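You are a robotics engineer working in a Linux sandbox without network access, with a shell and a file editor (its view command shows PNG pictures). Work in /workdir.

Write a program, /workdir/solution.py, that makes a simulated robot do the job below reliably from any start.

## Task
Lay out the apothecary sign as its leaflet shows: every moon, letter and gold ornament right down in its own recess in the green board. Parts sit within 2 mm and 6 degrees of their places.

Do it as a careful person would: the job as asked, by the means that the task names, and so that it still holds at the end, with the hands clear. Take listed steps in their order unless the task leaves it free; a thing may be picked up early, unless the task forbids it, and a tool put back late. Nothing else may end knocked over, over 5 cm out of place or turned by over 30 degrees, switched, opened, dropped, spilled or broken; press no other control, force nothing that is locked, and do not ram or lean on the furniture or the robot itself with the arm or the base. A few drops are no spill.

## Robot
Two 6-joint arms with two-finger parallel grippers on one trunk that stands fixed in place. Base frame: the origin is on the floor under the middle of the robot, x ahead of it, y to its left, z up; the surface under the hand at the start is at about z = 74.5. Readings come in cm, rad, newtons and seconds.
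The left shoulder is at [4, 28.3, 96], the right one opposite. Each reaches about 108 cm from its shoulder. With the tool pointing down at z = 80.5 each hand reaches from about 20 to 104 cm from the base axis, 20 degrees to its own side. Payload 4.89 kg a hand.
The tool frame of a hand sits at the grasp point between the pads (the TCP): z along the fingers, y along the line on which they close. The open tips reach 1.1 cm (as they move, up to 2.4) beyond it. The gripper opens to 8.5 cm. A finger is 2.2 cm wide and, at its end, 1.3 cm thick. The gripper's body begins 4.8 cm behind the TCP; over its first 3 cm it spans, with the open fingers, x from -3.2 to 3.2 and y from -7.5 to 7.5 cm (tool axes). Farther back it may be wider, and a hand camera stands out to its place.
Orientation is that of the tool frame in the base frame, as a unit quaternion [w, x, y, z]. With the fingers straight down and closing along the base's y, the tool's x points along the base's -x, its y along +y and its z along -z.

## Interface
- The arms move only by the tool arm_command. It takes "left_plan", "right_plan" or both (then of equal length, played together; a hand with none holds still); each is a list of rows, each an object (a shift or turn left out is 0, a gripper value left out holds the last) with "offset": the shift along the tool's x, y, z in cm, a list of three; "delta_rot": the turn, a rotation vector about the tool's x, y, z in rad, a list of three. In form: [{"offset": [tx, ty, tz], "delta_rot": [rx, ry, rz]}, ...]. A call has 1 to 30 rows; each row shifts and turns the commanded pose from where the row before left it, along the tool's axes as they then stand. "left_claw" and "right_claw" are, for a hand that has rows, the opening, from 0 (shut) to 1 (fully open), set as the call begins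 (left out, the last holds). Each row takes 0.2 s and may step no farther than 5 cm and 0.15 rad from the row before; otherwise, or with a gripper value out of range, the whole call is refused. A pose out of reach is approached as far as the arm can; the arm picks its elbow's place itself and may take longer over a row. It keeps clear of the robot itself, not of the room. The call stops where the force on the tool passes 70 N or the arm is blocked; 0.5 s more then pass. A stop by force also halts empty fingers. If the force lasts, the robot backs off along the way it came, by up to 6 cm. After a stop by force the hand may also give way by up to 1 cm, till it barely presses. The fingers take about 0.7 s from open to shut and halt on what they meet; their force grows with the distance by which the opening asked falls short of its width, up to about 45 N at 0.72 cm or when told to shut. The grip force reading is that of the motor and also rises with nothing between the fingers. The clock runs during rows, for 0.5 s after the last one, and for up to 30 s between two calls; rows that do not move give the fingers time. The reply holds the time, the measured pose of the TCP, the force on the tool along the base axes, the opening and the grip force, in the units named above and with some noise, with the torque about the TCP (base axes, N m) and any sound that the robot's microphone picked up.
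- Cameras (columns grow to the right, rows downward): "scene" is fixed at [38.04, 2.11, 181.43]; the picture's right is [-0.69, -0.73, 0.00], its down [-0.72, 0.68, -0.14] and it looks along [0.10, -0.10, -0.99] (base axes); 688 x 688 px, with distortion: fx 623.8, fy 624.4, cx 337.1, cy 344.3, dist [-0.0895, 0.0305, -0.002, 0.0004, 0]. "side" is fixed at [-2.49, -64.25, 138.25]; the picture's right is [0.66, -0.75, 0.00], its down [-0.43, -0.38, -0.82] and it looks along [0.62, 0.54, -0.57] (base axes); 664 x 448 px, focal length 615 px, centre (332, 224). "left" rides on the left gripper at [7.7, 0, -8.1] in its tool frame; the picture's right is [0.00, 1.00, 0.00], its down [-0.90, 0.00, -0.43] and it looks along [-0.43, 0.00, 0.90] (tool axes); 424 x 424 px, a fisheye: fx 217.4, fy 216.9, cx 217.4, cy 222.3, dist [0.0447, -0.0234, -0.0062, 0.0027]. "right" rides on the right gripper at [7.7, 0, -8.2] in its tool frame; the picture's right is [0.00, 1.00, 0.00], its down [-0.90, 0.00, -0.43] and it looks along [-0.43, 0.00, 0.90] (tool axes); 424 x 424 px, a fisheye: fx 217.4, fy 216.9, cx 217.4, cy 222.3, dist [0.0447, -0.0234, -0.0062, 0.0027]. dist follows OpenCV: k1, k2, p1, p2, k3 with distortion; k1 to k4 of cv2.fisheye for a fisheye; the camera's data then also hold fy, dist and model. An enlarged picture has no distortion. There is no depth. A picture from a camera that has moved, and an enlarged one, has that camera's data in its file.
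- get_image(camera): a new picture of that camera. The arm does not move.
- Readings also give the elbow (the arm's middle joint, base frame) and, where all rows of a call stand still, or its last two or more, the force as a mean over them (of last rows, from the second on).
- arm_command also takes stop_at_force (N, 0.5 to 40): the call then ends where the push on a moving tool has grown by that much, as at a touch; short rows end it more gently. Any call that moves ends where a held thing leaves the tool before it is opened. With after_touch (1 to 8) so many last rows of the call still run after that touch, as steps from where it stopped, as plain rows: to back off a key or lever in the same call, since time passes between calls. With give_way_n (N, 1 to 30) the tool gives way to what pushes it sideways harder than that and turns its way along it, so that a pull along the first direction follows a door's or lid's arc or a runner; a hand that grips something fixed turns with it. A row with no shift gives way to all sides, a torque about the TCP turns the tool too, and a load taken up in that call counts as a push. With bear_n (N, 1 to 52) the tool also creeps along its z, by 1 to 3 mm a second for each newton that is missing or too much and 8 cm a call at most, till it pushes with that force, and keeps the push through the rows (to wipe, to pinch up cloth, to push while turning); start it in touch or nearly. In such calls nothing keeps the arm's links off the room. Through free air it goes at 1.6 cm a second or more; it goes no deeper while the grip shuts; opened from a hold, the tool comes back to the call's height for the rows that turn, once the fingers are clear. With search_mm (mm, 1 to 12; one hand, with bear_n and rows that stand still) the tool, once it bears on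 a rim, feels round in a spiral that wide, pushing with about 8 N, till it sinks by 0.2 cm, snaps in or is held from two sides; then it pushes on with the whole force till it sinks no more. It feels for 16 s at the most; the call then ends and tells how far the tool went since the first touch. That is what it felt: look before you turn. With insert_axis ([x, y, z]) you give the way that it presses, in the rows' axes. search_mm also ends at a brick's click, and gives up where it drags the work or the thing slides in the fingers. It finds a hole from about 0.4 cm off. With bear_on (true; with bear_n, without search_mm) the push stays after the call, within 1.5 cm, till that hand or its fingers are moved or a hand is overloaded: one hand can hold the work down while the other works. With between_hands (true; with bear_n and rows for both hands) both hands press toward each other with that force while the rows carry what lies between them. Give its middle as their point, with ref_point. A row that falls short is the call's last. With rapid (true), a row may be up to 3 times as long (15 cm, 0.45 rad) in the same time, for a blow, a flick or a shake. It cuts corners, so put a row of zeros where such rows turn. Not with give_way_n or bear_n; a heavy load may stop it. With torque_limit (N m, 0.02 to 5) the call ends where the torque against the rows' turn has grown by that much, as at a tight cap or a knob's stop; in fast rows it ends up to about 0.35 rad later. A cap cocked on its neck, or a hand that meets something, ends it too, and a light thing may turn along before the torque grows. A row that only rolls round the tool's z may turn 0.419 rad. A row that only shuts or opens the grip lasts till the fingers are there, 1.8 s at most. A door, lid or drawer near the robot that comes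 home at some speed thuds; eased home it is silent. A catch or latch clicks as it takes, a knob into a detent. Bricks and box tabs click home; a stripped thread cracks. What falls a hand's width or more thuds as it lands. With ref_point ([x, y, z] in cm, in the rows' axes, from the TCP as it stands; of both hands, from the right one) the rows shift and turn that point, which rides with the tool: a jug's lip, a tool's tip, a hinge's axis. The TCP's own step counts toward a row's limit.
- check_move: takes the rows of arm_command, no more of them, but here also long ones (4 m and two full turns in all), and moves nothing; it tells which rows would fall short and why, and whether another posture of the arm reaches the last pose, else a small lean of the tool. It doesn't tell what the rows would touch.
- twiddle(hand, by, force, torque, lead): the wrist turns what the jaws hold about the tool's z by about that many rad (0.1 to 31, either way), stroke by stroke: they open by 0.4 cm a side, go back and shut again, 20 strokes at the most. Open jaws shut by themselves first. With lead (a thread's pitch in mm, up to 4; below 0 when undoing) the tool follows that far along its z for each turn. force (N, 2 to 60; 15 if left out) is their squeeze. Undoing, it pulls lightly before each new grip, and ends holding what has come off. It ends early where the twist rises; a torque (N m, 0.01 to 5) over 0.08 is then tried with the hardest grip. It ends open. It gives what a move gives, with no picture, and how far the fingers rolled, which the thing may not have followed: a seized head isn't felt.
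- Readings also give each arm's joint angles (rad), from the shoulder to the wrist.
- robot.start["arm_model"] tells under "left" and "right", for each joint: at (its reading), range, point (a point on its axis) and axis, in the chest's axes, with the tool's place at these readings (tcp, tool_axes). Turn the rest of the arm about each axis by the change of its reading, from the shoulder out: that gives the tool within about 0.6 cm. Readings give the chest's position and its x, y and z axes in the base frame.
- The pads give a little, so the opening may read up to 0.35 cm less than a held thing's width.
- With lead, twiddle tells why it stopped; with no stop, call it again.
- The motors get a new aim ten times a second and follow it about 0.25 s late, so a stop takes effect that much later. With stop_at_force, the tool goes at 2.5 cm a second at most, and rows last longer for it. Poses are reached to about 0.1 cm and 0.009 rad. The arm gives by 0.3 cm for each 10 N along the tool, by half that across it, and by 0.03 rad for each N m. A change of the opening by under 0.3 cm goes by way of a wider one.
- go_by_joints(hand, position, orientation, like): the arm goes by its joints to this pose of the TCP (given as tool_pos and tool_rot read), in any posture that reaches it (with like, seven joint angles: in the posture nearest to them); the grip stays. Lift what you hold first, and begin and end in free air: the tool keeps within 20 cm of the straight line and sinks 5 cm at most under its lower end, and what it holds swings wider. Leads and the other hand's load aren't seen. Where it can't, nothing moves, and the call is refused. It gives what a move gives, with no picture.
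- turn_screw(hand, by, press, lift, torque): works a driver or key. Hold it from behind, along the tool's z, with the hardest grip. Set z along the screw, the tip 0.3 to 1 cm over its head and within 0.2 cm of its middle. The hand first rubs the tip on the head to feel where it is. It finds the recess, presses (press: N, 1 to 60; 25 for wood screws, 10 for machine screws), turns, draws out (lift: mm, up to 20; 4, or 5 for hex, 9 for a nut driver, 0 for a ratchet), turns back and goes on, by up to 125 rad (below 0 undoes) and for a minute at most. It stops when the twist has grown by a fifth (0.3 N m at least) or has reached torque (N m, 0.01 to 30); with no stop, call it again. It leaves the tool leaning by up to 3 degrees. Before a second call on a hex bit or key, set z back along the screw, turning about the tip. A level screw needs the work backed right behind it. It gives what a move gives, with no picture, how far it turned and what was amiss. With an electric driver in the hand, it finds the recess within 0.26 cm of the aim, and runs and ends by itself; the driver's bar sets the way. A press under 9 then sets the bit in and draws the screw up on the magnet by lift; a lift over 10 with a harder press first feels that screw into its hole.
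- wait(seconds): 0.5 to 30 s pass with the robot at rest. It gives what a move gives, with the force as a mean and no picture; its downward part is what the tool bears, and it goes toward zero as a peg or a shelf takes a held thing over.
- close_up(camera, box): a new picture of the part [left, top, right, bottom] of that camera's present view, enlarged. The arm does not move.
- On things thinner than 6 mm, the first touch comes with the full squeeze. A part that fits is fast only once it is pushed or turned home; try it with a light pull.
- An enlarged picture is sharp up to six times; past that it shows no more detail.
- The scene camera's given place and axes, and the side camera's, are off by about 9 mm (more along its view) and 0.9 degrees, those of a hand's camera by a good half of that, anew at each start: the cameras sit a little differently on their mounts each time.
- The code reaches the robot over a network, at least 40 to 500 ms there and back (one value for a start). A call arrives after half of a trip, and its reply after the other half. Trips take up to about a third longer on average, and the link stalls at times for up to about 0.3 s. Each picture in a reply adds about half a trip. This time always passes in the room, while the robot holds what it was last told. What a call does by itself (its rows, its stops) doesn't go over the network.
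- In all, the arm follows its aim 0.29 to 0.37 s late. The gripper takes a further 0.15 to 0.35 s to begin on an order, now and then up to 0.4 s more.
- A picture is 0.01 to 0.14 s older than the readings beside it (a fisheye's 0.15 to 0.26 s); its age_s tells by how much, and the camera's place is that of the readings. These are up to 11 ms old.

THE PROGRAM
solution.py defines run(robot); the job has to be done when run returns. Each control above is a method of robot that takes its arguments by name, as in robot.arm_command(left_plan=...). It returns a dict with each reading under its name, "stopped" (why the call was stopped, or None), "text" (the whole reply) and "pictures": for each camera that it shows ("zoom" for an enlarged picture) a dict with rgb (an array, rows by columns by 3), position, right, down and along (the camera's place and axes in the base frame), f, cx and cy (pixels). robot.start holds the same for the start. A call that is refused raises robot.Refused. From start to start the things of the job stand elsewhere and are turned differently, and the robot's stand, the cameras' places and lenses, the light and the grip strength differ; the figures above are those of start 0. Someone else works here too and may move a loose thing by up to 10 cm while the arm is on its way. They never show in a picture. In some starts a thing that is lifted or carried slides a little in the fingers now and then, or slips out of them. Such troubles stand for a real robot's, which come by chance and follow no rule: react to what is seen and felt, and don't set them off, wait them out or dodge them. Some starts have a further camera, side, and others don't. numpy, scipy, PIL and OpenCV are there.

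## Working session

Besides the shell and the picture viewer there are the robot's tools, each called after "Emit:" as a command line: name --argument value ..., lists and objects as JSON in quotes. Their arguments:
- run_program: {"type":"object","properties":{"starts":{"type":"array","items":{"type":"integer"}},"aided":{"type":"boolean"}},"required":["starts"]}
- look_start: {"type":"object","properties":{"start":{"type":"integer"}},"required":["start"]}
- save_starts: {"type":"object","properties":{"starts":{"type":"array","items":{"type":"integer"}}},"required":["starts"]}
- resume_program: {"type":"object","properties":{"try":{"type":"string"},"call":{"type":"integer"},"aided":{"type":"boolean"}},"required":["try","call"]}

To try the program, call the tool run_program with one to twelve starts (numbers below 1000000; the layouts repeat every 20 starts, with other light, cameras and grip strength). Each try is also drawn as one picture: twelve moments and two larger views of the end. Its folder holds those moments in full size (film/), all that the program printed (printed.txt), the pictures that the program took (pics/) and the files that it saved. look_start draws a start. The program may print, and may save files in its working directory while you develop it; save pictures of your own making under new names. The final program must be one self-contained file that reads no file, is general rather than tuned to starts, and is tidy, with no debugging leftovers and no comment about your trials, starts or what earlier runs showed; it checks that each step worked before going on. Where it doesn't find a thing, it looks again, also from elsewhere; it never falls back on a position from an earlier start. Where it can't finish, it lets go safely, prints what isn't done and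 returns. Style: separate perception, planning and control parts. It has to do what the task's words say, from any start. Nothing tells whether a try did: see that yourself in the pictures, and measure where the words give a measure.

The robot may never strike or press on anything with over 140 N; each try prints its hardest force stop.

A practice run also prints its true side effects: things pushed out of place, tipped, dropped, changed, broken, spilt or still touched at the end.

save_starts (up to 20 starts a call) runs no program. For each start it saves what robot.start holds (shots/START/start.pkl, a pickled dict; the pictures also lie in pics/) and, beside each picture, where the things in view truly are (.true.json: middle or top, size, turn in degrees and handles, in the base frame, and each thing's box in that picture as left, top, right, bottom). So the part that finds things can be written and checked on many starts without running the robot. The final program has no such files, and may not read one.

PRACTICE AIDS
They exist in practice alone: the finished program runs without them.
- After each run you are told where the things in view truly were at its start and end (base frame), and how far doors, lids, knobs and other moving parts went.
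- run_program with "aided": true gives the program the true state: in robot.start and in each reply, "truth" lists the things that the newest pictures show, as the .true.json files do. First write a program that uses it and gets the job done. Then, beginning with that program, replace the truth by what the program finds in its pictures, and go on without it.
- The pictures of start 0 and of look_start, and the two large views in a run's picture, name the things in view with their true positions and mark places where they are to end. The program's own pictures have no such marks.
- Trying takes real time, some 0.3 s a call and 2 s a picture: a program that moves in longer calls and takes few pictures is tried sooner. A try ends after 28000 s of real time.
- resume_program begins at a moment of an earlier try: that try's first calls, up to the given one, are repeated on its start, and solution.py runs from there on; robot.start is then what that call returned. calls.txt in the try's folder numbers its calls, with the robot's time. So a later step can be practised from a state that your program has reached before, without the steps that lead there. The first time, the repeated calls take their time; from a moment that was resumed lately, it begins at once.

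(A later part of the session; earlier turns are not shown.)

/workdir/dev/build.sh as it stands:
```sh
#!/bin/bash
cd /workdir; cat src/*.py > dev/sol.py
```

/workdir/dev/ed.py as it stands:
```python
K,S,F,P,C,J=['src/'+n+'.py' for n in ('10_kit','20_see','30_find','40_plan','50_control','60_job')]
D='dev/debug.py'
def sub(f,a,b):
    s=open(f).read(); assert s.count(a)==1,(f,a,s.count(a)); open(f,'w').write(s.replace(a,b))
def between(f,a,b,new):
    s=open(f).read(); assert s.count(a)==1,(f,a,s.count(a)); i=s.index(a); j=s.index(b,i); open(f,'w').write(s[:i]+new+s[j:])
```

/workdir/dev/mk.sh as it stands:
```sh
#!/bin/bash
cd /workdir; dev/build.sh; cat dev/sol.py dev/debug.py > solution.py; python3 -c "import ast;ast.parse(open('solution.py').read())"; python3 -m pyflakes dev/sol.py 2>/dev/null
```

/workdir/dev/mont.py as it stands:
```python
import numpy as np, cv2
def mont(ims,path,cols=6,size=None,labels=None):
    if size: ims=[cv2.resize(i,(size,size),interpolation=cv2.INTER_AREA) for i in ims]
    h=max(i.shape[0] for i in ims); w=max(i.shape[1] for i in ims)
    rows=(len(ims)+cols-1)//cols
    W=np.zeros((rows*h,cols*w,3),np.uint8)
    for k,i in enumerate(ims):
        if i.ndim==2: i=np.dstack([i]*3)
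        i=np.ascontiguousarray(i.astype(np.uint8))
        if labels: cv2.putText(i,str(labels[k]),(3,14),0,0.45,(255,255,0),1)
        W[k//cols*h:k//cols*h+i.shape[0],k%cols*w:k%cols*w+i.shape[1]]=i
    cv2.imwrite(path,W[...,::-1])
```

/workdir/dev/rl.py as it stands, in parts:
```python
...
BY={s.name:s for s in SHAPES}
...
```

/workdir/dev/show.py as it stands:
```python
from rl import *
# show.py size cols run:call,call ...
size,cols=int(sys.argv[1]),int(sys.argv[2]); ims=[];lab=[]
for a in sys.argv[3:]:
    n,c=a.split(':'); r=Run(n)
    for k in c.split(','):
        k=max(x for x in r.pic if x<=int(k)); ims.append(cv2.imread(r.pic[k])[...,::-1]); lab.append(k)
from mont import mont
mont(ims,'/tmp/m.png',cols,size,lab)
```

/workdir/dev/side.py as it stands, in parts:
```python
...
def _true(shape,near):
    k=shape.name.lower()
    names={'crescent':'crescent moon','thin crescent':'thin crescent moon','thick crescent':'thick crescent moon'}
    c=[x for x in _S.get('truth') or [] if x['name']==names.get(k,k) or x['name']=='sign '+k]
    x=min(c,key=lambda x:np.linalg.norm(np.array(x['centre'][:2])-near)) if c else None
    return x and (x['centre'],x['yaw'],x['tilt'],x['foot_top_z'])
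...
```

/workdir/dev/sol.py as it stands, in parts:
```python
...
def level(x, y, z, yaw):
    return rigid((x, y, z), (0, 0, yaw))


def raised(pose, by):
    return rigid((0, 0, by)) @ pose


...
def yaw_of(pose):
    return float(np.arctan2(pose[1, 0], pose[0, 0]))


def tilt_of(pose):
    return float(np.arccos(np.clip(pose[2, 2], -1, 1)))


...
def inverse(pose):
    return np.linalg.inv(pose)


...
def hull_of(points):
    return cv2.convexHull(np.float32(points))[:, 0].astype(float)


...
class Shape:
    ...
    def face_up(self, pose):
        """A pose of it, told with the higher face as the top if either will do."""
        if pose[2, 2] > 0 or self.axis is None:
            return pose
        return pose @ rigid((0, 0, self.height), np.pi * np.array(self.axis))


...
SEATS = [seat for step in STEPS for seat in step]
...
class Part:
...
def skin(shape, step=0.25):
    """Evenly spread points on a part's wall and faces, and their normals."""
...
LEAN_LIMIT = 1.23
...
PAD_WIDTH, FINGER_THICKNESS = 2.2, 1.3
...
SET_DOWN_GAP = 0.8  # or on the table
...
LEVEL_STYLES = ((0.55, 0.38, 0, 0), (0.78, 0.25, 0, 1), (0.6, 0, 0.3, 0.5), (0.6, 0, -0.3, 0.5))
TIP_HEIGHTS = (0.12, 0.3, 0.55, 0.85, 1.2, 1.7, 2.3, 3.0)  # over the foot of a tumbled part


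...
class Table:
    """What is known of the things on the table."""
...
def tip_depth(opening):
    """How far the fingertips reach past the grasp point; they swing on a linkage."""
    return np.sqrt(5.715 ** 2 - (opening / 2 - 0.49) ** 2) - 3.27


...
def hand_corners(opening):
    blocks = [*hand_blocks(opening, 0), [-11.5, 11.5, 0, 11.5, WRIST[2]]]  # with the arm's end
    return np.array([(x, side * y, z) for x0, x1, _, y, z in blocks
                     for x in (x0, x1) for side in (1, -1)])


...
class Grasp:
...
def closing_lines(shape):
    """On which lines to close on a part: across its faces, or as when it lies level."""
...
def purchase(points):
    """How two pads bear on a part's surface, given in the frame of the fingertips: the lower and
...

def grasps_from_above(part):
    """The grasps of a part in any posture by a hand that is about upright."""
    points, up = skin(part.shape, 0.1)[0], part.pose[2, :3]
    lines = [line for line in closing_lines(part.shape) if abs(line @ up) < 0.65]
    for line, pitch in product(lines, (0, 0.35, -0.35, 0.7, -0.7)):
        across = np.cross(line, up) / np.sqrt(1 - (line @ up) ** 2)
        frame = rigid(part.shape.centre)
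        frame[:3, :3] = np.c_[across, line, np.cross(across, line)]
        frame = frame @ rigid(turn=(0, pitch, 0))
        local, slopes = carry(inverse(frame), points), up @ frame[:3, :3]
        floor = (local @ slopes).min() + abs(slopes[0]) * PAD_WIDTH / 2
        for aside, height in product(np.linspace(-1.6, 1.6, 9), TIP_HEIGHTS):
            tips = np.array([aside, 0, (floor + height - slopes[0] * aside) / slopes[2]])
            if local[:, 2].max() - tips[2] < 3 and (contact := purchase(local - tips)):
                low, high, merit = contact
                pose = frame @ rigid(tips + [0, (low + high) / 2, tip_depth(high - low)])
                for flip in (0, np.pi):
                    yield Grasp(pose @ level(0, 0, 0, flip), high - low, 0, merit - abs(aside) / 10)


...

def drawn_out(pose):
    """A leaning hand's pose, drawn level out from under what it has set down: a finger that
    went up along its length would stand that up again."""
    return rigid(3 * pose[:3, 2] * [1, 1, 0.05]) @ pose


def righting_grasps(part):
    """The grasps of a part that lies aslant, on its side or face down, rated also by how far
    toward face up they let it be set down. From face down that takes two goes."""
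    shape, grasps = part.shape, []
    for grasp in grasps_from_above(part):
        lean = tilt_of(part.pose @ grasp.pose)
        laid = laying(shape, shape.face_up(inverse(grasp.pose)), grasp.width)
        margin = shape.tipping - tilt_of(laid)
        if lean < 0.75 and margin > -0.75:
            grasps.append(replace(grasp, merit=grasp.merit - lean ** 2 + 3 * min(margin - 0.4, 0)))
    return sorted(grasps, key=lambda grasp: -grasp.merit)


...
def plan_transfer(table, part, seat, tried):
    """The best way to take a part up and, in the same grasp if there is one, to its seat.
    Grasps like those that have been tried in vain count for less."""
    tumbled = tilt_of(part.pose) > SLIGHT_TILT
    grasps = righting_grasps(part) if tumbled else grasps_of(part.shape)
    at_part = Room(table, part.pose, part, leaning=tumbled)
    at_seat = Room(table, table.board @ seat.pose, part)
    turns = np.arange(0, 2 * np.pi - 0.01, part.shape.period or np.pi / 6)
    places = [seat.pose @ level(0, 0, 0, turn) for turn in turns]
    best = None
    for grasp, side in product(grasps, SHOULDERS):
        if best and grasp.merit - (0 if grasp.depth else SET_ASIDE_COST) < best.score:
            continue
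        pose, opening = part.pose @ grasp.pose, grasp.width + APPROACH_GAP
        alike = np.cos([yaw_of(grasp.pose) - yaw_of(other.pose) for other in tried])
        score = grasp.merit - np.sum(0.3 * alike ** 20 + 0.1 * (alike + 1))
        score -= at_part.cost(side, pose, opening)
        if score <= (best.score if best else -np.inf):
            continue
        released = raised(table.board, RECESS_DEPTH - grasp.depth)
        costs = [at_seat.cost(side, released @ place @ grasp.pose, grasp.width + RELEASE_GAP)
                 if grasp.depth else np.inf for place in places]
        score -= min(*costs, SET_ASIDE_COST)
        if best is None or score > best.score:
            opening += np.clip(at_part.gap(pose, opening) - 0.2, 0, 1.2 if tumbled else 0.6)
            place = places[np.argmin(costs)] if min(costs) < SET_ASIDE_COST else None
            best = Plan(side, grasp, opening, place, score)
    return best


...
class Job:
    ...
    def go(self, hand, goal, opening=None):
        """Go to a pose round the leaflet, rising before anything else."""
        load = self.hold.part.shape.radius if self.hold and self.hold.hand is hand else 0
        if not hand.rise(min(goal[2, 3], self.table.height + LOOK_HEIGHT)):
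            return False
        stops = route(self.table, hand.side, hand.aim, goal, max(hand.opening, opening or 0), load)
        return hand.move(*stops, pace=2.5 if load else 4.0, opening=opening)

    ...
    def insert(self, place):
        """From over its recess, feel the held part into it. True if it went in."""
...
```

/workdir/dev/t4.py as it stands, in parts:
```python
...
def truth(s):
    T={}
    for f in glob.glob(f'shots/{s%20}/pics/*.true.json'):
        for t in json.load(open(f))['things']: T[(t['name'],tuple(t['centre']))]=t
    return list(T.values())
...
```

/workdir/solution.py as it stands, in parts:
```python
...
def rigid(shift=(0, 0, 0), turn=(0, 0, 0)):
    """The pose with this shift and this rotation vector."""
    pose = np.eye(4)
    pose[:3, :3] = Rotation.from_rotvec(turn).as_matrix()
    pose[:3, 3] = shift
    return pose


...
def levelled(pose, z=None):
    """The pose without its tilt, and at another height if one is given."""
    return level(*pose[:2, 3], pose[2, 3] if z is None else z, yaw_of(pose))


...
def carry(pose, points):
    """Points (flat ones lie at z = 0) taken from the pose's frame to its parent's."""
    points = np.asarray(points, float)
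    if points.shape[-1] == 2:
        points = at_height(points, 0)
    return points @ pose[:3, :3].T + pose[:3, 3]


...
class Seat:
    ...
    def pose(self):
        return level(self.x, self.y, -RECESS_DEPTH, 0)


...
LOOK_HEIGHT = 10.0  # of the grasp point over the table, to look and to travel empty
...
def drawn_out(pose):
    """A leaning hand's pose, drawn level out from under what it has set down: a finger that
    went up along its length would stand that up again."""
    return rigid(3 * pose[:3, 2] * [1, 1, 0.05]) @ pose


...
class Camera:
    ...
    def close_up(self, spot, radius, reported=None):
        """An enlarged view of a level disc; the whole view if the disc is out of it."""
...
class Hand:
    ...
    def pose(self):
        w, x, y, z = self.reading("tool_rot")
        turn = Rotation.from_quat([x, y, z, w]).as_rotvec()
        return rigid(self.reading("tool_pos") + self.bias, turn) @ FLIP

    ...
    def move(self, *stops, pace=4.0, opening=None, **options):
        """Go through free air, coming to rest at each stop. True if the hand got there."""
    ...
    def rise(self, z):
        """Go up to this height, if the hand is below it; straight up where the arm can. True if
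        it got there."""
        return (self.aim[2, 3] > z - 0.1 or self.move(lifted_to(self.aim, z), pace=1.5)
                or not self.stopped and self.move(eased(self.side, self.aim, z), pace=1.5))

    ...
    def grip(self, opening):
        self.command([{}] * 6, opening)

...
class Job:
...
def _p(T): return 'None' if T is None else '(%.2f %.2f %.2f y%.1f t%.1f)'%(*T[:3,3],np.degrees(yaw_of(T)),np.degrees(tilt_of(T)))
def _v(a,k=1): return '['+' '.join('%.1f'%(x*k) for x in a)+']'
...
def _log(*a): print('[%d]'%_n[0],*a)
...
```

```bash
cd /workdir; for s in 1 17; do echo == $s; grep 'STOOD\|STAND\|SKIP\|GONE\|PLAN\|AFTER\|FAILED\|free_spot\|DRAG\|TOUCH\|MISSED\|STOP\|LOST\|Error' runs/025_start$s/printed.txt | grep -v 'MEASURE\|m0.[0-9]* s0.00' | cut -c1-170 ; done
```

```text
== 1
[49]   free_spot (53.29 29.16 77.04 y-91.4 t40.1)
[66] STOOD thin crescent 0  False (53.33 29.21 74.54 y-62.2 t0.0) ([48.1, 25.7, 75.1], 130.0, 90, [74.5, 75.7])
[85] PLAN thin crescent (47.55 25.33 75.08 y-150.4 t88.3) left g(1.78 -0.00 1.10 y0.0 t88.3) w3.61 o4.49 m0.47 s-4.20 ASIDE
[90]   free_spot (61.64 31.81 76.90 y148.9 t51.3)
[115] AFTER 1 thin crescent False (62.87 31.00 75.02 y148.7 t86.8) ([63.4, 30.6, 75.1], 58.0, 90, [74.5, 75.7])
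[115] PLAN thin crescent (62.87 31.00 75.02 y148.7 t86.8) left g(1.93 -0.00 1.16 y0.0 t86.8) w3.61 o5.21 m0.58 s-4.67 ASIDE
[119]   free_spot (63.36 32.77 76.52 y88.5 t67.3)
[126] AFTER 2 thin crescent True (63.43 31.66 74.54 y89.3 t0.0) ([63.4, 31.6, 75.1], 89.0, 180, [74.5, 75.8])
[132]   free_spot (53.33 30.62 77.04 y88.6 t40.1)
[149] STOOD thin crescent 180  True (51.91 29.05 75.04 y142.9 t86.6) ([52.4, 28.6, 75.1], -127.0, 90, [74.5, 75.7])
[149] PLAN thin crescent (51.91 29.05 75.04 y142.9 t86.6) left g(1.93 -0.00 1.17 y0.0 t86.6) w3.61 o5.21 m0.59 s-4.04 ASIDE
[153]   free_spot (61.09 33.65 76.52 y58.5 t67.3)
[160] AFTER 1 thin crescent True (60.45 32.64 74.54 y58.5 t0.0) ([60.5, 32.6, 75.1], 59.0, 0, [74.5, 75.8])
[169]   free_spot (57.30 -25.82 76.98 y-91.4 t40.1)
[186] STOOD crescent 0  True (56.10 -25.81 75.24 y178.1 t86.7) ([56.7, -25.8, 75.3], 93.0, 90, [74.5, 76.1])
[186] PLAN crescent (56.10 -25.81 75.24 y178.1 t86.7) right g(2.22 0.00 -0.02 y0.0 t106.7) w4.08 o5.54 m0.58 s-3.92 ASIDE
[190]   free_spot (58.16 -26.15 76.79 y-61.1 t54.5)
[197] AFTER 1 crescent True (57.48 -24.71 74.54 y-64.6 t0.0) ([57.5, -24.8, 75.1], -64.0, 0, [74.5, 75.8])
[203]   free_spot (57.33 -24.44 76.98 y88.6 t40.1)
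[220] STOOD crescent 180  False (57.28 -24.53 74.54 y15.2 t0.0) ([54.3, -26.2, 75.3], -77.0, 90, [74.5, 76.1])
[239] PLAN crescent (53.68 -26.33 75.22 y-162.4 t86.7) right g(2.22 0.00 -0.02 y0.0 t106.7) w4.08 o4.98 m0.58 s-3.94 ASIDE
[243]   free_spot (58.19 -26.21 76.72 y-61.4 t57.7)
[253] AFTER 1 crescent True (57.31 -24.78 74.54 y-58.9 t0.0) ([57.3, -24.8, 75.1], -59.0, 180, [74.5, 75.8])
[259]   free_spot (57.30 -25.82 76.98 y-91.4 t40.1)
[276] STOOD crescent 0 p False (57.34 -25.85 74.54 y176.4 t0.0) ([53.9, -26.1, 75.3], 109.0, 90, [74.5, 76.1])
[295] PLAN crescent (53.37 -26.27 75.25 y53.5 t88.4) right g(-2.31 -2.39 0.65 y-51.0 t90.0) w1.30 o1.75 m-0.45 s-5.85 ASIDE
[301]   PICK FAILED w 1.74
[317] AFTER 1 crescent False (53.13 -25.97 75.28 y80.6 t88.8) ([53.7, -25.8, 75.3], 106.0, 90, [74.5, 76.1])
[323] DRAG crescent (53.13 -25.97 75.28 y80.6 t88.8) -> (55.44 -25.01 75.28 y80.6 t88.8)
[340] AFTER 2 crescent False (55.43 -25.00 75.27 y72.1 t88.4) ([56.0, -24.8, 75.3], 106.0, 90, [74.5, 76.1])
[340] PLAN crescent (55.43 -25.00 75.27 y72.1 t88.4) right g(-2.56 1.49 0.65 y67.5 t90.0) w1.30 o2.90 m-0.18 s-4.85 ASIDE
[344]   free_spot (56.70 -26.35 78.03 y-32.6 t48.1)
[368] AFTER 3 crescent False (57.21 -24.35 75.25 y-35.2 t89.0) ([57.7, -24.0, 75.3], -30.0, 90, [74.5, 76.1])
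[375]   free_spot (49.29 21.14 76.95 y-91.4 t40.1)
[392] STOOD thick crescent 0 p True (49.81 21.18 74.52 y25.4 t0.7) ([49.8, 21.1, 75.1], 26.0, 0, [74.5, 75.8])
[399]   free_spot (50.32 -32.63 76.93 y88.6 t40.1)
[416] STOOD half moon 180 p True (51.90 -32.49 74.54 y116.4 t0.2) ([51.9, -32.5, 75.1], 117.0, 0, [74.5, 75.8])
[422]   free_spot (49.62 -33.76 76.93 y58.6 t40.1)
[440] STOOD half moon 0  True (49.62 -33.68 75.55 y132.2 t86.5) ([49.4, -34.3, 75.6], 177.0, 92, [74.2, 77.0])
[440] PLAN half moon (49.62 -33.68 75.55 y132.2 t86.5) right g(1.86 -0.00 0.75 y0.0 t86.5) w4.40 o6.00 m0.68 s-3.80 ASIDE
[444]   free_spot (53.65 -35.71 76.69 y-121.2 t57.7)
[453] AFTER 1 half moon True (54.41 -34.39 74.54 y-119.2 t0.0) ([54.4, -34.5, 75.1], -120.0, 0, [74.5, 75.8])
[459]   free_spot (51.31 -27.20 76.93 y-91.4 t40.1)
[477] STOOD gibbous moon 0  True (48.47 -26.31 74.51 y-177.1 t1.2) ([48.4, -26.4, 75.1], -178.0, 180, [74.5, 75.8])
[484]   free_spot (53.30 34.52 77.17 y-91.4 t40.1)
[486]   STOP stopped in row 18 (left hand): the held thing left the tool; t w 3.61 (51.68 33.01 83.03 y41.3 t37.9)
[490]   LOST
[502] STOOD full moon 0  False (57.84 40.25 74.54 y39.6 t0.0) ([62.6, 38.9, 75.1], 70.0, 180, [74.5, 75.8])
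[506] NO STAND letter A
[512]   free_spot (57.32 24.28 77.28 y-91.4 t40.1)
[529] STOOD letter F 0  False (57.42 24.36 74.54 y111.1 t0.0) ([53.3, 22.3, 75.1], 48.0, 0, [74.5, 75.8])
[533] NO STAND gold crest
[536] NO STAND left gold scroll
== 17
[50]   free_spot (45.50 25.44 77.00 y-122.6 t40.1)
[68] STOOD thin crescent 0  True (43.70 24.04 75.02 y81.5 t85.7) ([43.6, 23.3, 75.1], 171.0, 90, [74.5, 75.7])
[68] PLAN thin crescent (43.70 24.04 75.02 y81.5 t85.7) left g(1.91 -0.00 1.20 y0.0 t85.7) w3.61 o5.21 m0.63 s-3.86 ASIDE
[72]   free_spot (45.37 25.24 76.49 y-122.7 t67.3)
[80] AFTER 1 thin crescent True (45.92 26.26 74.51 y-122.3 t0.0) ([46.0, 26.2, 75.1], -123.0, 0, [74.5, 75.8])
[86]   free_spot (46.17 26.71 77.00 y87.4 t40.1)
[103] STOOD thin crescent 180  True (49.55 28.95 75.00 y74.4 t85.5) ([49.4, 28.3, 75.1], -12.0, 90, [74.5, 75.7])
[103] PLAN thin crescent (49.55 28.95 75.00 y74.4 t85.5) left g(1.90 -0.00 1.20 y0.0 t85.5) w3.61 o4.61 m0.64 s-3.95 ASIDE
[107]   free_spot (45.44 27.36 76.49 y-122.1 t67.3)
[115] AFTER 1 thin crescent True (45.97 28.35 74.51 y-122.5 t0.0) ([46.0, 28.2, 75.1], -123.0, 180, [74.5, 75.8])
[122]   free_spot (60.12 -17.58 76.94 y-92.6 t40.1)
[140] STOOD crescent 0  False (59.98 -17.64 74.51 y123.0 t0.0) ([63.1, -16.1, 75.3], -86.0, 90, [74.5, 76.1])
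[159] PLAN crescent (62.47 -16.20 75.24 y-34.6 t88.1) right g(-2.93 -0.78 0.65 y-67.4 t90.0) w1.30 o2.79 m-0.24 s-4.94 ASIDE
[163]   free_spot (57.92 -20.76 77.99 y-33.4 t48.1)
[187] AFTER 1 crescent False (59.62 -19.36 75.21 y7.3 t87.5) ([60.1, -19.0, 75.3], -49.0, 90, [74.5, 76.1])
[187] PLAN crescent (59.62 -19.36 75.21 y7.3 t87.5) right g(-3.00 0.58 0.65 y71.5 t90.0) w1.30 o2.90 m-0.31 s-5.00 ASIDE
[193]   PICK FAILED w 2.89
[199] DRAG crescent (59.62 -19.36 75.21 y7.3 t87.5) -> (60.57 -17.05 75.21 y7.3 t87.5)
[216] AFTER 2 crescent False (60.42 -17.41 75.22 y81.1 t87.9) ([60.9, -17.0, 75.3], -55.0, 90, [74.5, 76.1])
[216] PLAN crescent (60.42 -17.41 75.22 y81.1 t87.9) right g(-2.57 1.48 0.65 y-112.3 t90.0) w1.30 o2.90 m-0.18 s-5.27 ASIDE
[220]   free_spot (57.94 -20.83 78.00 y-31.4 t48.1)
[244] AFTER 3 crescent False (59.66 -17.96 75.25 y-140.2 t87.1) ([59.4, -18.6, 75.3], -19.0, 90, [74.5, 76.1])
[260] SKIP crescent
[276] SKIP crescent
[283]   free_spot (50.48 30.43 76.91 y-122.6 t40.1)
[301] STOOD thick crescent 0 p True (50.54 32.18 74.45 y69.7 t0.5) ([50.5, 32.1, 75.1], 70.0, 0, [74.5, 75.8])
[308]   free_spot (51.87 -29.33 76.90 y-32.6 t40.1)
[326] STOOD half moon 180 p True (51.64 -29.53 75.50 y-58.2 t86.6) ([51.5, -30.2, 75.6], -25.0, 90, [74.5, 76.7])
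[326] PLAN half moon (51.64 -29.53 75.50 y-58.2 t86.6) right g(-2.94 1.46 0.65 y64.8 t90.0) w1.30 o2.90 m0.24 s-4.35 ASIDE
[330]   free_spot (56.07 -28.34 78.20 y-31.5 t51.3)
[354] AFTER 1 half moon False (57.84 -26.06 75.51 y121.1 t89.5) ([58.3, -25.6, 75.6], 49.0, 90, [74.5, 76.7])
[354] PLAN half moon (57.84 -26.06 75.51 y121.1 t89.5) right g(-3.21 -0.97 0.65 y-73.9 t90.0) w1.30 o2.90 m0.14 s-4.52 ASIDE
[360]   PICK FAILED w 2.87
[366] DRAG half moon (57.84 -26.06 75.51 y121.1 t89.5) -> (57.84 -23.56 75.51 y121.1 t89.5)
[382] AFTER 2 half moon False (57.67 -23.41 75.52 y-43.5 t89.5) ([58.2, -23.1, 75.6], -148.0, 90, [74.5, 76.7])
[382] PLAN half moon (57.67 -23.41 75.52 y-43.5 t89.5) right g(-2.48 -2.43 0.65 y132.7 t90.0) w1.30 o2.90 m0.04 s-4.88 ASIDE
[386]   free_spot (55.50 -28.36 78.40 y136.1 t54.5)
[388]   STOP stopped in row 12 (right hand): the held thing left the tool;  w 0.38 (55.47 -28.29 82.82 y136.0 t54.2)
[392]   LOST
[411] AFTER 3 half moon False (59.31 -14.98 75.53 y-32.5 t86.9) ([59.4, -15.6, 75.6], 118.0, 90, [74.5, 76.7])
[427] SKIP half moon
[433]   free_spot (51.10 -22.78 76.90 y-92.6 t40.1)
[450] STOOD gibbous moon 0  False (51.04 -22.76 74.51 y72.2 t0.0) ([47.1, -21.5, 75.1], 162.0, 180, [74.5, 75.8])
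[459]   free_spot (44.56 42.71 77.13 y-62.6 t40.1)
[465]   MOVE MISSED (41.81 51.38 84.51 y-72.0 t0.0) (42.58 40.41 84.46 y42.5 t40.0)
[466]   MOVE MISSED (36.51 46.78 84.51 y-26.2 t0.0) (42.58 40.41 84.45 y42.6 t40.1)
[467]   MOVE MISSED (36.12 39.79 84.51 y19.7 t0.0) (42.57 40.42 84.45 y42.1 t39.5)
[473] STOOD full moon 0  True (45.06 44.52 74.46 y0.9 t0.2) ([45.1, 44.5, 75.1], -135.0, 0, [74.5, 75.8])
[475] NO STAND letter A
[481]   free_spot (64.17 32.59 77.04 y-92.6 t40.1)
[498] STOOD letter F 0  False (64.12 32.59 74.51 y-75.8 t0.0) ([63.0, 31.2, 75.7], 70.0, 90, [74.5, 77.0])
[539] NO STAND gold crest
[542] NO STAND left gold scroll
```

```bash
cd /workdir && for s in 0 1 2 3 4 5 6 7 8 9; do ls shots/$s/pics | grep -c side; done | tr '\n' ' '; cat > dev/film.py <<'E'

# ---- films each release with the side camera
def _let_go(self,gap):
    hold,self.hold=self.hold,None; hand=hold.hand; cam=Camera(hand.robot,'side'); c=(hand.pose@hold.pose)[:3,3]+[0,0,1]
    def shot(k): cam.close_up(c,6); _log('  FILM',k,_p(hand.pose),hand.opening,_v(hand.force),_true(hold.part.shape,c[:2]))
    _log('  FILM planned',carry(hand.pose@hold.pose,[0,0,.65]),_p(hand.pose@hold.pose)); shot('down')
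    hand.grip(max(hand.opening,hold.grasp.width)+gap); shot('open')
    hold.part.pose=levelled(hand.pose@hold.pose,self.table.height); back=drawn_out(hand.aim); a=hand.aim
    hand.move(rigid((back-a)[:3,3]/3)@a,pace=.5); shot('third')
    hand.move(back,pace=1.5); shot('back')
    hand.rise(self.table.height+LOOK_HEIGHT); shot('up')
Job.let_go=_let_go
E
dev/mk.sh; sed "s/CASES/[(0,180,'p'),(4,0,'p'),(5,0,'p'),(3,180,'')]/; s/k<3/k<1/" dev/side.py >> solution.py; cat dev/film.py >> solution.py
```

```text
3 3 3 3 3 3 3 3 3 3 
```

Emit:
run_program --starts '[0]' --aided true

```text
start 0: the program ran to its end; ended at 396 s after 185 calls; force stops 0; side effects: none; picture: runs/026_start0/film.png
truly, at the start (base frame, cm): recessed sign board middle [61.2, -7.5, 75.2], turned -90.0 degrees; full moon middle [46.1, 30.1, 75.1], turned 55.0 degrees; gibbous moon middle [44.1, -37.6, 75.1], turned 88.0 degrees; half moon middle [56.3, -47.7, 75.1], turned -46.0 degrees; thick crescent moon middle [47.0, 14.4, 75.1], turned -65.0 degrees; crescent moon middle [58.6, -32.5, 75.1], turned 25.0 degrees; thin crescent moon middle [54.1, 19.8, 75.1], turned -30.0 degrees; sign letter a middle [70.6, 20.7, 75.1], turned 7.0 degrees; sign letter f middle [60.2, 14.0, 75.1], turned -81.0 degrees; sign letter a middle [54.0, -40.8, 75.1], turned 32.0 degrees; sign letter e middle [55.8, 29.9, 75.1], turned -9.0 degrees; sign letter r middle [46.3, 22.9, 75.1], turned -178.0 degrees; sign letter i middle [63.0, -41.2, 75.1], turned 57.0 degrees; sign letter e middle [51.9, -29.1, 75.1], turned -154.0 degrees; sign letter s middle [50.0, -35.0, 75.1], turned -64.0 degrees; gold scroll middle [72.9, -36.6, 75.2], turned -162.0 degrees
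truly, at the end (base frame, cm): recessed sign board middle [61.2, -7.5, 75.2], turned -90.0 degrees; full moon middle [46.1, 30.1, 75.1], turned 55.0 degrees; gibbous moon middle [44.1, -37.6, 75.1], turned 88.0 degrees; half moon middle [66.8, -29.9, 75.1], turned -104.0 degrees; thick crescent moon middle [45.5, 14.9, 75.2], turned 163.0 degrees; crescent moon middle [56.1, -33.2, 75.1], turned 167.0 degrees; thin crescent moon middle [55.3, 17.9, 75.1], turned -164.0 degrees; sign letter a middle [70.6, 20.7, 75.1], turned 7.0 degrees; sign letter f middle [60.2, 14.0, 75.1], turned -81.0 degrees; sign letter a middle [54.0, -40.8, 75.1], turned 32.0 degrees; sign letter e middle [55.8, 29.9, 75.1], turned -9.0 degrees; sign letter r middle [46.3, 22.9, 75.1], turned -178.0 degrees; sign letter i middle [63.0, -41.2, 75.1], turned 57.0 degrees; sign letter e middle [51.9, -29.1, 75.1], turned -154.0 degrees; sign letter s middle [50.0, -35.0, 75.1], turned -64.0 degrees; gold scroll middle [72.9, -36.6, 75.2], turned -162.0 degrees
ss.
Not done: the letter E is not in its recess.
Not done: the letter F is not in its recess.
Not done: the letter A is not in its recess.
Not done: the gold crest is not in its recess.
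Not done: the left gold scroll is not in its recess.
Not done: the right gold scroll is not in its recess.
cpu 65
...................................................................................................
...................................................................................................
...................................................................................................
...................................................................................................
...................................................................................................
...................................................................................................
...................................................................................................
...................................................................................................
...................................................................................................
...................................................................................................
...................................................................................................
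...................................................................................................
...................................................................................................
...................................................................................................
...................................................................................................
...................................................................................................
...................................................................................................
...................................................................................................
...................................................................................................
...................................................................................................
...................................................................................................
...................................................................................................
```

```bash
cd /workdir; grep 'FILM\|STOOD\|STAND\|SKIP\|GONE\|PLAN\|AFTER\|FAILED\|DRAG\|TOUCH\|MISSED\|STOP\|LOST\|Error' runs/026_start0/printed.txt | grep -v 'MEASURE' | cut -c1-170; C=$(grep 'FILM' runs/026_start0/printed.txt | grep -v planned | sed 's/\].*//; s/\[//' | tr '\n' ',' | sed 's/,$//'); python3 dev/show.py 300 5 026_start0:$C
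```

```text
[45] PLAN half moon (56.23 -47.78 74.53 y-45.8 t0.0) right g(0.03 -0.00 2.68 y180.0 t40.1) w4.40 o5.30 m0.19 s0.00 ASIDE
[53]   FILM planned [ 65.43 -36.44  78.86] (65.87 -35.96 78.86 y-6.4 t90.3)
[54]   FILM down (64.02 -37.98 78.84 y47.9 t50.0) 4.36 [0.2 0.1 0.1] ([65.5, -36.4, 78.8], 19.0, 90, [77.7, 79.9])
[56]   FILM open (64.02 -37.98 78.84 y47.9 t50.0) 5.19 [-0.1 -0.1 0.1] ([63.9, -37.8, 75.6], 62.0, 92, [74.2, 77.0])
[58]   FILM third (63.49 -38.57 78.94 y47.9 t50.0) 5.19 [-0.0 -0.1 -0.1] ([63.9, -37.8, 75.6], 62.0, 92, [74.2, 77.0])
[60]   FILM back (62.48 -39.61 78.90 y47.8 t50.0) 5.19 [-0.3 -0.1 -0.0] ([63.9, -37.8, 75.6], 62.0, 92, [74.2, 77.0])
[62]   FILM up (62.53 -39.66 84.57 y47.9 t50.0) 5.19 [-0.3 0.0 -0.1] ([63.9, -37.8, 75.6], 62.0, 92, [74.2, 77.0])
[74] STOOD half moon 180 p True (63.44 -37.46 75.55 y86.0 t84.3) ([63.9, -37.8, 75.6], 62.0, 92, [74.2, 77.0])
[74] PLAN half moon (63.44 -37.46 75.55 y86.0 t84.3) right g(2.90 2.73 0.65 y-63.1 t90.0) w1.30 o2.87 m0.11 s-4.44 ASIDE
[81]   FILM planned [ 67.04 -29.71  75.86] (66.82 -30.05 75.35 y-90.1 t38.4)
[82]   FILM down (64.48 -31.59 78.21 y-33.1 t51.3) 1.3 [-0.1 -0.2 -0.1] ([67.1, -29.7, 75.9], -92.0, 36, [74.1, 77.6])
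[84]   FILM open (64.48 -31.59 78.22 y-33.1 t51.3) 2.11 [-0.1 0.1 0.1] ([66.9, -29.8, 75.7], -93.0, 30, [74.0, 77.3])
[86]   FILM third (64.03 -32.23 78.25 y-33.1 t51.3) 2.11 [-0.0 -0.2 0.0] ([66.8, -29.9, 75.1], -104.0, 0, [74.5, 75.8])
[88]   FILM back (63.24 -33.49 78.31 y-33.1 t51.3) 2.11 [-0.3 -0.4 0.0] ([66.8, -29.9, 75.1], -104.0, 0, [74.5, 75.8])
[90]   FILM up (63.25 -33.52 84.52 y-33.1 t51.3) 2.11 [-0.1 -0.2 0.1] ([66.8, -29.9, 75.1], -104.0, 0, [74.5, 75.8])
[92] AFTER 1 half moon True (66.75 -29.93 74.53 y-104.1 t0.0) ([66.8, -29.9, 75.1], -104.0, 0, [74.5, 75.8])
[94] PLAN crescent (58.56 -32.46 74.53 y24.3 t0.0) right g(1.21 0.00 2.72 y0.0 t40.1) w4.08 o4.98 m0.28 s0.00 ASIDE
[101]   FILM planned [ 58.32 -33.94  77.57] (58.93 -34.18 77.57 y155.5 t90.3)
[102]   FILM down (56.31 -33.16 78.84 y-21.4 t50.0) 4.05 [-0.0 -0.1 0.0] ([58.4, -33.9, 77.5], 99.0, 90, [76.7, 78.4])
[104]   FILM open (56.31 -33.16 78.84 y-21.4 t50.0) 4.86 [0.0 0.0 -0.0] ([56.1, -33.2, 75.1], 167.0, 180, [74.5, 75.8])
[106]   FILM third (55.62 -32.90 78.82 y-21.4 t50.0) 4.86 [0.2 0.0 -0.2] ([56.1, -33.2, 75.1], 167.0, 180, [74.5, 75.8])
[108]   FILM back (54.26 -32.33 78.93 y-21.4 t50.0) 4.86 [-0.2 0.1 0.3] ([56.1, -33.2, 75.1], 167.0, 180, [74.5, 75.8])
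[110]   FILM up (54.21 -32.27 84.48 y-21.4 t50.0) 4.86 [0.1 -0.1 0.0] ([56.1, -33.2, 75.1], 167.0, 180, [74.5, 75.8])
[122] STOOD crescent 0 p True (56.08 -33.20 74.46 y167.0 t0.9) ([56.1, -33.2, 75.1], 167.0, 180, [74.5, 75.8])
[125] PLAN thick crescent (46.95 14.33 74.53 y-65.5 t0.0) left g(1.26 -0.00 2.69 y0.0 t40.1) w4.27 o5.17 m0.36 s0.00 ASIDE
[132]   FILM planned [47.13 14.68 77.51] (47.78 14.70 77.51 y7.3 t89.8)
[133]   FILM down (45.04 14.64 78.81 y1.8 t49.8) 4.27 [0.2 -0.1 0.1] ([47.2, 14.8, 77.5], 137.0, 90, [76.5, 78.4])
[135]   FILM open (45.08 14.69 78.81 y1.5 t50.1) 5.08 [0.2 0.2 -0.1] ([45.5, 14.9, 75.2], 163.0, 180, [74.5, 75.8])
[137]   FILM third (44.28 14.66 78.82 y1.5 t50.1) 5.08 [-0.1 -0.2 -0.0] ([45.5, 14.9, 75.2], 163.0, 180, [74.5, 75.8])
[139]   FILM back (42.84 14.61 78.93 y1.5 t50.1) 5.08 [-0.5 -0.1 0.1] ([45.5, 14.9, 75.2], 163.0, 180, [74.5, 75.8])
[141]   FILM up (42.79 14.59 84.59 y1.5 t50.1) 5.08 [-0.2 0.3 -0.4] ([45.5, 14.9, 75.2], 163.0, 180, [74.5, 75.8])
[153] STOOD thick crescent 0 p True (45.55 14.83 74.54 y163.3 t0.7) ([45.5, 14.9, 75.2], 163.0, 180, [74.5, 75.8])
[155] PLAN thin crescent (54.12 19.75 74.53 y-29.6 t0.0) left g(-0.23 -0.00 2.76 y180.0 t40.1) w3.61 o4.51 m0.28 s0.00 ASIDE
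[163]   FILM planned [53.2  20.35 78.58] (53.85 20.37 78.58 y-59.5 t90.2)
[164]   FILM down (51.05 20.29 78.82 y2.0 t49.9) 3.67 [0.0 0.3 -0.0] ([53.3, 20.4, 78.6], -37.0, 90, [78.0, 79.2])
[166]   FILM open (51.04 20.29 78.83 y2.0 t49.9) 4.44 [-0.1 -0.1 0.1] ([55.3, 17.9, 75.1], -164.0, 180, [74.5, 75.8])
[168]   FILM third (50.27 20.20 78.87 y2.0 t49.9) 4.44 [-0.2 0.1 0.1] ([55.3, 17.9, 75.1], -164.0, 180, [74.5, 75.8])
[170]   FILM back (48.86 20.18 78.96 y2.0 t49.9) 4.44 [-0.2 -0.1 0.1] ([55.3, 17.9, 75.1], -164.0, 180, [74.5, 75.8])
[172]   FILM up (48.71 20.15 84.49 y2.0 t49.9) 4.44 [0.0 -0.1 -0.1] ([55.3, 17.9, 75.1], -164.0, 180, [74.5, 75.8])
[184] STOOD thin crescent 180  True (55.34 17.78 74.57 y-164.7 t2.2) ([55.3, 17.9, 75.1], -164.0, 180, [74.5, 75.8])
```

View /tmp/m.png

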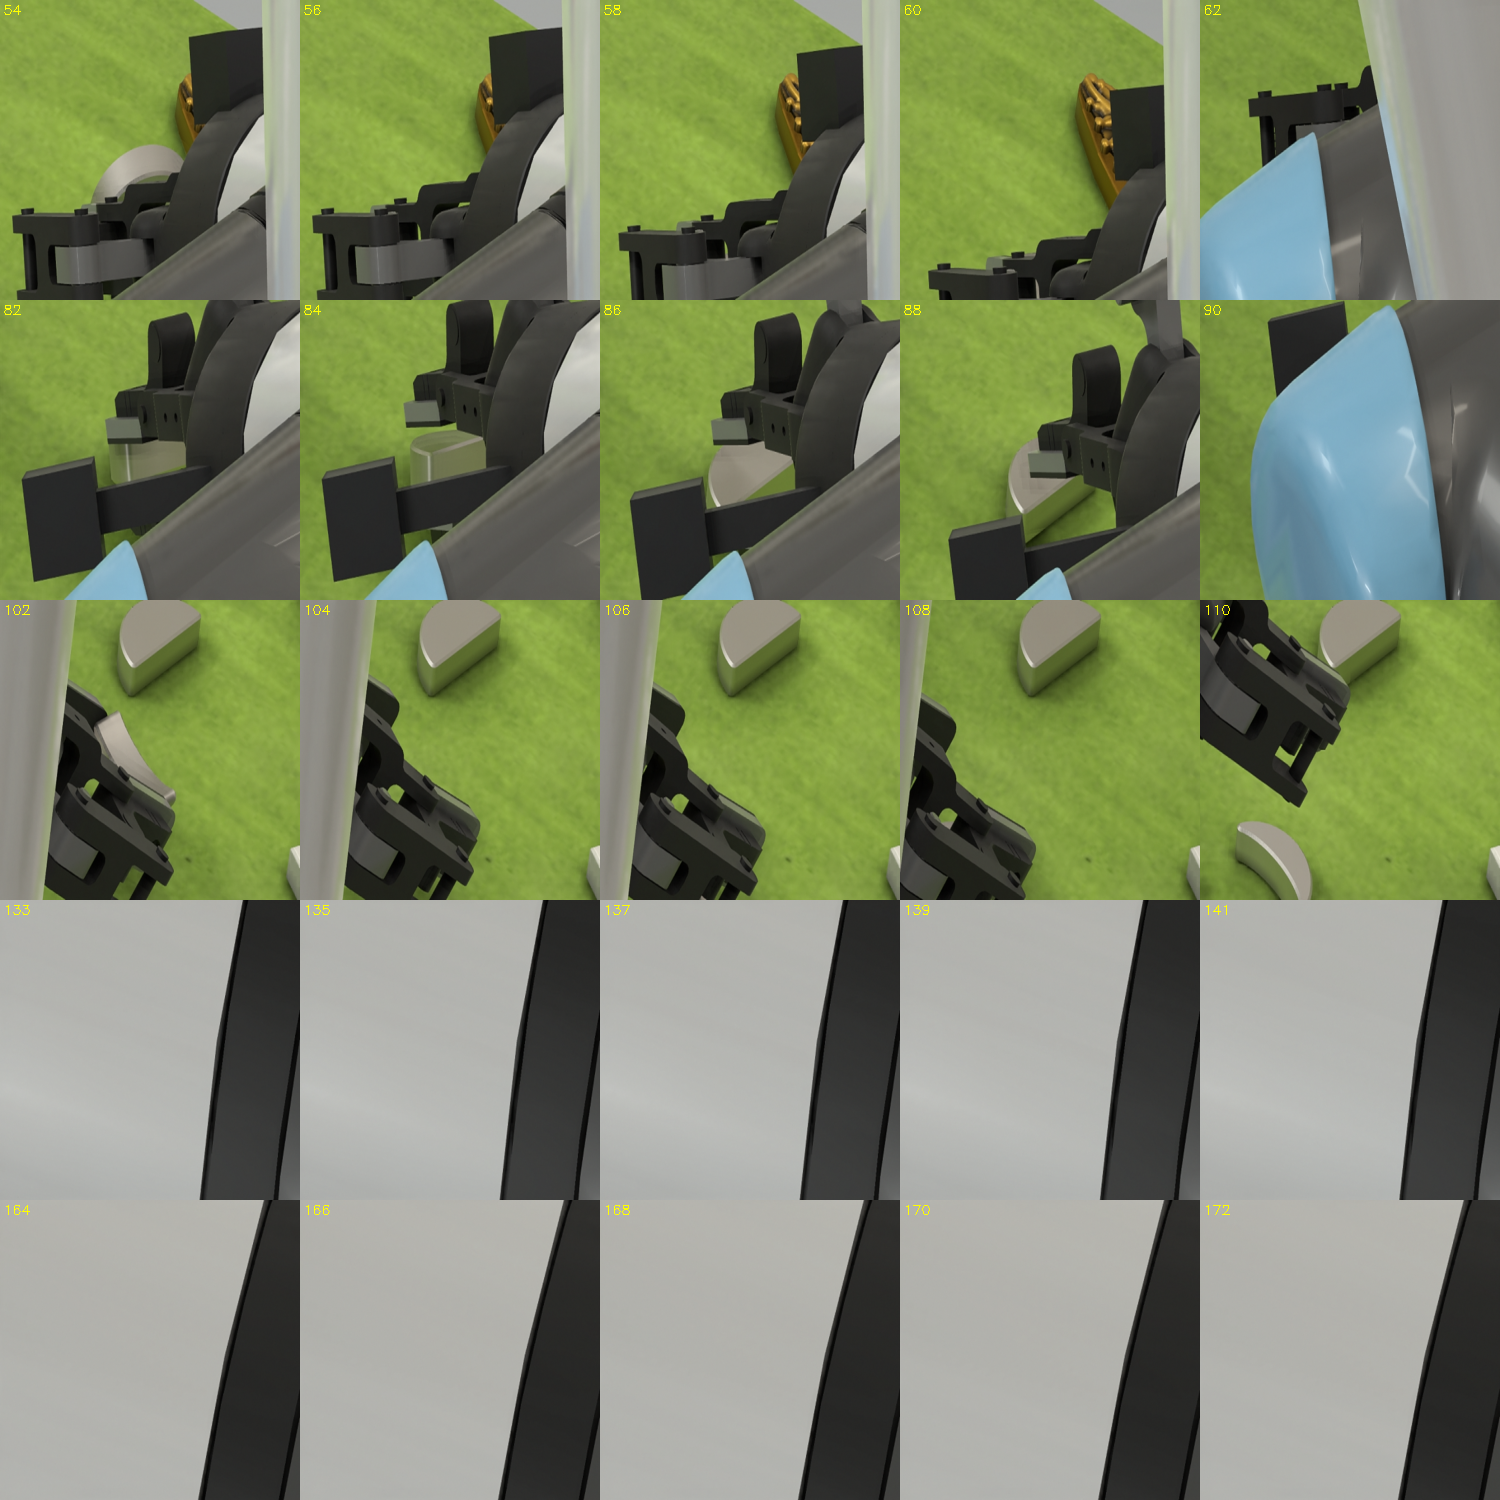

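```bash
cd /workdir && python3 - <<'E'
import sys; sys.path.insert(0,'dev')
from ed import *
sub(P,'''TIP_HEIGHTS = (0.12, 0.3, 0.55, 0.85, 1.2, 1.7, 2.3, 3.0)  # over the foot of a tumbled part
''','''# Heights of the fingertips over the table at which to take a tumbled part.
TIP_HEIGHTS = (0.12, 0.3, 0.55, 0.85, 1.22, 1.4, 1.65, 1.95, 2.3, 2.8, 3.4, 4.1)
''')
between(P,'def grasps_from_above(part):','def drawn_out(','''def grasps_from_above(part, table_height):
    """The grasps of a part in any posture by a hand that is about upright."""
    points, up = skin(part.shape, 0.1)[0], part.pose[2, :3]
    lines = [line for line in closing_lines(part.shape) if abs(line @ up) < 0.65]
    for line, pitch in product(lines, (0, 0.35, -0.35, 0.7, -0.7)):
        across = np.cross(line, up) / np.sqrt(1 - (line @ up) ** 2)
        frame = rigid(part.shape.centre)
        frame[:3, :3] = np.c_[across, line, np.cross(across, line)]
        frame = frame @ rigid(turn=(0, pitch, 0))
        local, (x_up, _, z_up, z) = carry(inverse(frame), points), (part.pose @ frame)[2]
        floor = table_height - z + abs(x_up) * PAD_WIDTH / 2
        for aside, height in product(np.linspace(-1.6, 1.6, 9), TIP_HEIGHTS):
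            tips = np.array([aside, 0, (floor + height - x_up * aside) / z_up])
            if local[:, 2].max() - tips[2] < 3 and (contact := purchase(local - tips)):
                low, high, merit = contact
                merit -= abs(aside) / 10 + abs(pitch * line[2])  # set on a corner, it would roll
                pose = frame @ rigid(tips + [0, (low + high) / 2, tip_depth(high - low)])
                for flip in (0, np.pi):
                    yield Grasp(pose @ level(0, 0, 0, flip), high - low, 0, merit)


def laying(shape, held, opening):
    """The pose in which to set a held part on the plane z = 0: as nearly face up as the hand
    can lean without touching much before the part, and a little deeper than that can go. A part
    that is held by its faces has to stand when it is let go, as it lies on a finger."""
    toward = level(0, 0, 0, np.arctan2(held[1, 2], held[0, 2]))
    leans = np.linspace(0, min(tilt_of(held), LEAN_LIMIT), 23)
    ups = carry(toward, np.c_[np.sin(leans), 0 * leans, np.cos(leans)])
    part_low = (carry(held, shape.body) @ ups.T).min(0)
    hand_low = (hand_corners(opening + SET_DOWN_GAP) @ ups.T).min(0) - 0.12
    best = np.argmax(leans - (1 + 5 * abs(held[1, 2])) * np.maximum(part_low - hand_low - 0.1, 0))
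    pose = rigid(turn=-leans[best] * toward[:3, 1]) @ held
    pose[:3, 3] = 0, 0, pose[2, 3] - min(part_low[best] + 0.3, hand_low[best])
    return level(0, 0, 0, -yaw_of(pose)) @ pose


''')
sub(P,'def righting_grasps(part):','def righting_grasps(table, part):')
sub(P,'for grasp in grasps_from_above(part):','for grasp in grasps_from_above(part, table.height):')
sub(P,'''        margin = shape.tipping - tilt_of(laid)
''','''        margin = shape.tipping - tilt_of(laid) - max(carry(laid, shape.body)[:, 2].min(), 0) / 2
''')
sub(P,'righting_grasps(part) if','righting_grasps(table, part) if')
E
dev/mk.sh; awk 'length>100{print FILENAME": "FNR}' src/*.py
cat > dev/t35.py <<'E'
from rl import *
s=5
tr=truth(s); tb=[t for t in tr if 'board' in t['name']][0]
B=level(tb['centre'][0],tb['centre'][1],75.6,np.radians(tb['yaw']))
t=Table(B,level(85.3,-3.7,74.5,np.radians(-93.6)))
t.extent=hull_of(np.array([[48,35],[81,25],[74,-32],[60,-43],[48,-34]]))
def rest(T,shape,z): return raised(T,z-carry(T,shape.body)[:,2].min())
rng=np.random.default_rng(0)
for name in sys.argv[1:]:
  for spin in (90,-90):
    out=[]
    for k in range(10):
      z=[74.5,75.6][k%2]; xy=(62,27) if z==74.5 else (62,3)
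      sh=BY[name]; seat=[x for x in SEATS if x.shape is sh][0]
      T=rest(level(*xy,0,rng.uniform(0,6.3))@rigid(turn=(np.pi/2,0,0))@level(0,0,0,np.radians(spin)),sh,z)
      T=raised(T,rng.normal(-.03,.05))@rigid(turn=rng.normal(0,.04,3))
      p=Part(sh,sh.face_up(T)); t.loose=[p]; pl=plan_transfer(t,p,seat,[])
      if pl is None: out.append('None'); continue
      held=sh.face_up(rigid(rng.normal(0,.05,3))@inverse(pl.grasp.pose)); laid=laying(sh,held,pl.grasp.width)
      out.append('w%.1f/m%.1f/p%.0f/o%.0f/d%.1f'%(pl.grasp.width,pl.grasp.merit,np.degrees(tilt_of(p.pose@pl.grasp.pose)),np.degrees(sh.tipping-tilt_of(laid)),carry(laid,sh.body)[:,2].min()))
    print(name,spin,*out,flush=True)
E
timeout 500 python3 dev/t35.py 'thin crescent' crescent 'thick crescent' 'half moon'
```

```text
thin crescent 90 w3.6/m0.6/p20/o26/d0.1 w3.6/m0.3/p5/o19/d-0.1 w3.6/m0.6/p20/o32/d0.2 w3.6/m0.6/p20/o27/d0.1 w3.6/m0.5/p20/o22/d0.1 w3.6/m0.6/p20/o23/d0.1 w3.6/m0.6/p20/o29/d0.1 w3.6/m0.6/p20/o26/d0.1 w3.6/m0.5/p20/o20/d0.1 w3.6/m0.6/p1/o22/d-0.0
thin crescent -90 w3.3/m-0.2/p3/o21/d0.0 w3.6/m-0.0/p1/o23/d-0.2 w3.3/m-0.1/p1/o22/d-0.0 w1.3/m-1.2/p20/o-3/d-0.1 w3.3/m-1.3/p3/o21/d0.7 w3.6/m0.3/p0/o22/d0.2 w3.4/m-0.1/p1/o20/d0.0 w1.3/m-1.3/p20/o-3/d0.0 w1.3/m-1.2/p20/o-3/d0.0 w3.3/m-1.2/p1/o22/d0.7
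crescent 90 w4.1/m0.6/p4/o29/d0.1 w4.1/m0.6/p20/o38/d0.1 w4.1/m0.6/p20/o38/d0.1 w4.1/m0.6/p20/o42/d0.1 w4.1/m0.6/p3/o32/d0.3 w4.1/m0.6/p20/o40/d0.1 w4.1/m0.7/p2/o34/d0.3 w4.1/m0.6/p20/o32/d0.1 w4.1/m0.6/p20/o38/d0.1 w4.1/m0.5/p20/o30/d0.1
crescent -90 w1.3/m-0.4/p1/o3/d0.0 w3.8/m-0.1/p2/o28/d0.4 w1.3/m-0.5/p5/o3/d0.1 w3.9/m0.2/p3/o29/d0.1 w3.9/m0.2/p0/o28/d0.1 w1.3/m-0.4/p1/o6/d0.1 w4.1/m0.5/p1/o32/d0.1 w1.3/m-0.6/p20/o9/d-0.1 w4.0/m0.4/p0/o30/d0.0 w1.3/m-0.5/p20/o9/d0.1
thick crescent 90 w4.3/m0.6/p20/o48/d0.2 w4.3/m0.7/p1/o35/d0.4 w4.3/m0.6/p20/o45/d0.1 w4.3/m0.6/p20/o45/d0.1 w4.3/m0.6/p20/o45/d0.1 w4.3/m0.7/p2/o33/d0.3 w4.3/m0.7/p2/o33/d0.2 w4.3/m0.7/p3/o34/d0.4 w4.3/m0.6/p20/o47/d0.1 w4.3/m0.6/p20/o45/d0.1
thick crescent -90 w1.3/m-0.1/p5/o6/d0.0 w4.2/m0.5/p1/o34/d0.2 w4.1/m0.2/p3/o32/d-0.1 w4.1/m0.2/p2/o32/d0.0 w3.9/m0.1/p3/o34/d0.2 w1.3/m-0.3/p21/o12/d-0.2 w4.1/m0.2/p2/o33/d0.4 w3.6/m-0.1/p3/o24/d0.1 w4.3/m0.5/p1/o32/d0.1 w4.3/m0.6/p1/o35/d0.1
half moon 90 w4.4/m0.6/p2/o33/d0.3 w4.4/m0.6/p20/o49/d0.1 w4.4/m0.6/p3/o33/d0.2 w4.4/m0.6/p20/o48/d0.1 w4.4/m0.7/p4/o35/d0.2 w4.4/m0.6/p20/o49/d0.1 w4.4/m0.6/p1/o33/d0.2 w4.4/m0.7/p1/o36/d0.4 w4.4/m0.6/p20/o46/d0.1 w4.4/m0.6/p20/o46/d0.1
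half moon -90 w4.3/m0.4/p0/o36/d0.4 w4.3/m0.4/p2/o33/d0.4 w4.3/m0.4/p3/o34/d0.4 w4.3/m0.4/p2/o33/d0.3 w4.2/m0.2/p2/o33/d0.4 w4.3/m0.5/p1/o38/d0.4 w4.4/m0.5/p1/o33/d0.0 w4.4/m0.5/p1/o35/d0.4 w4.4/m0.6/p0/o36/d0.2 w4.4/m0.5/p1/o33/d0.0
```

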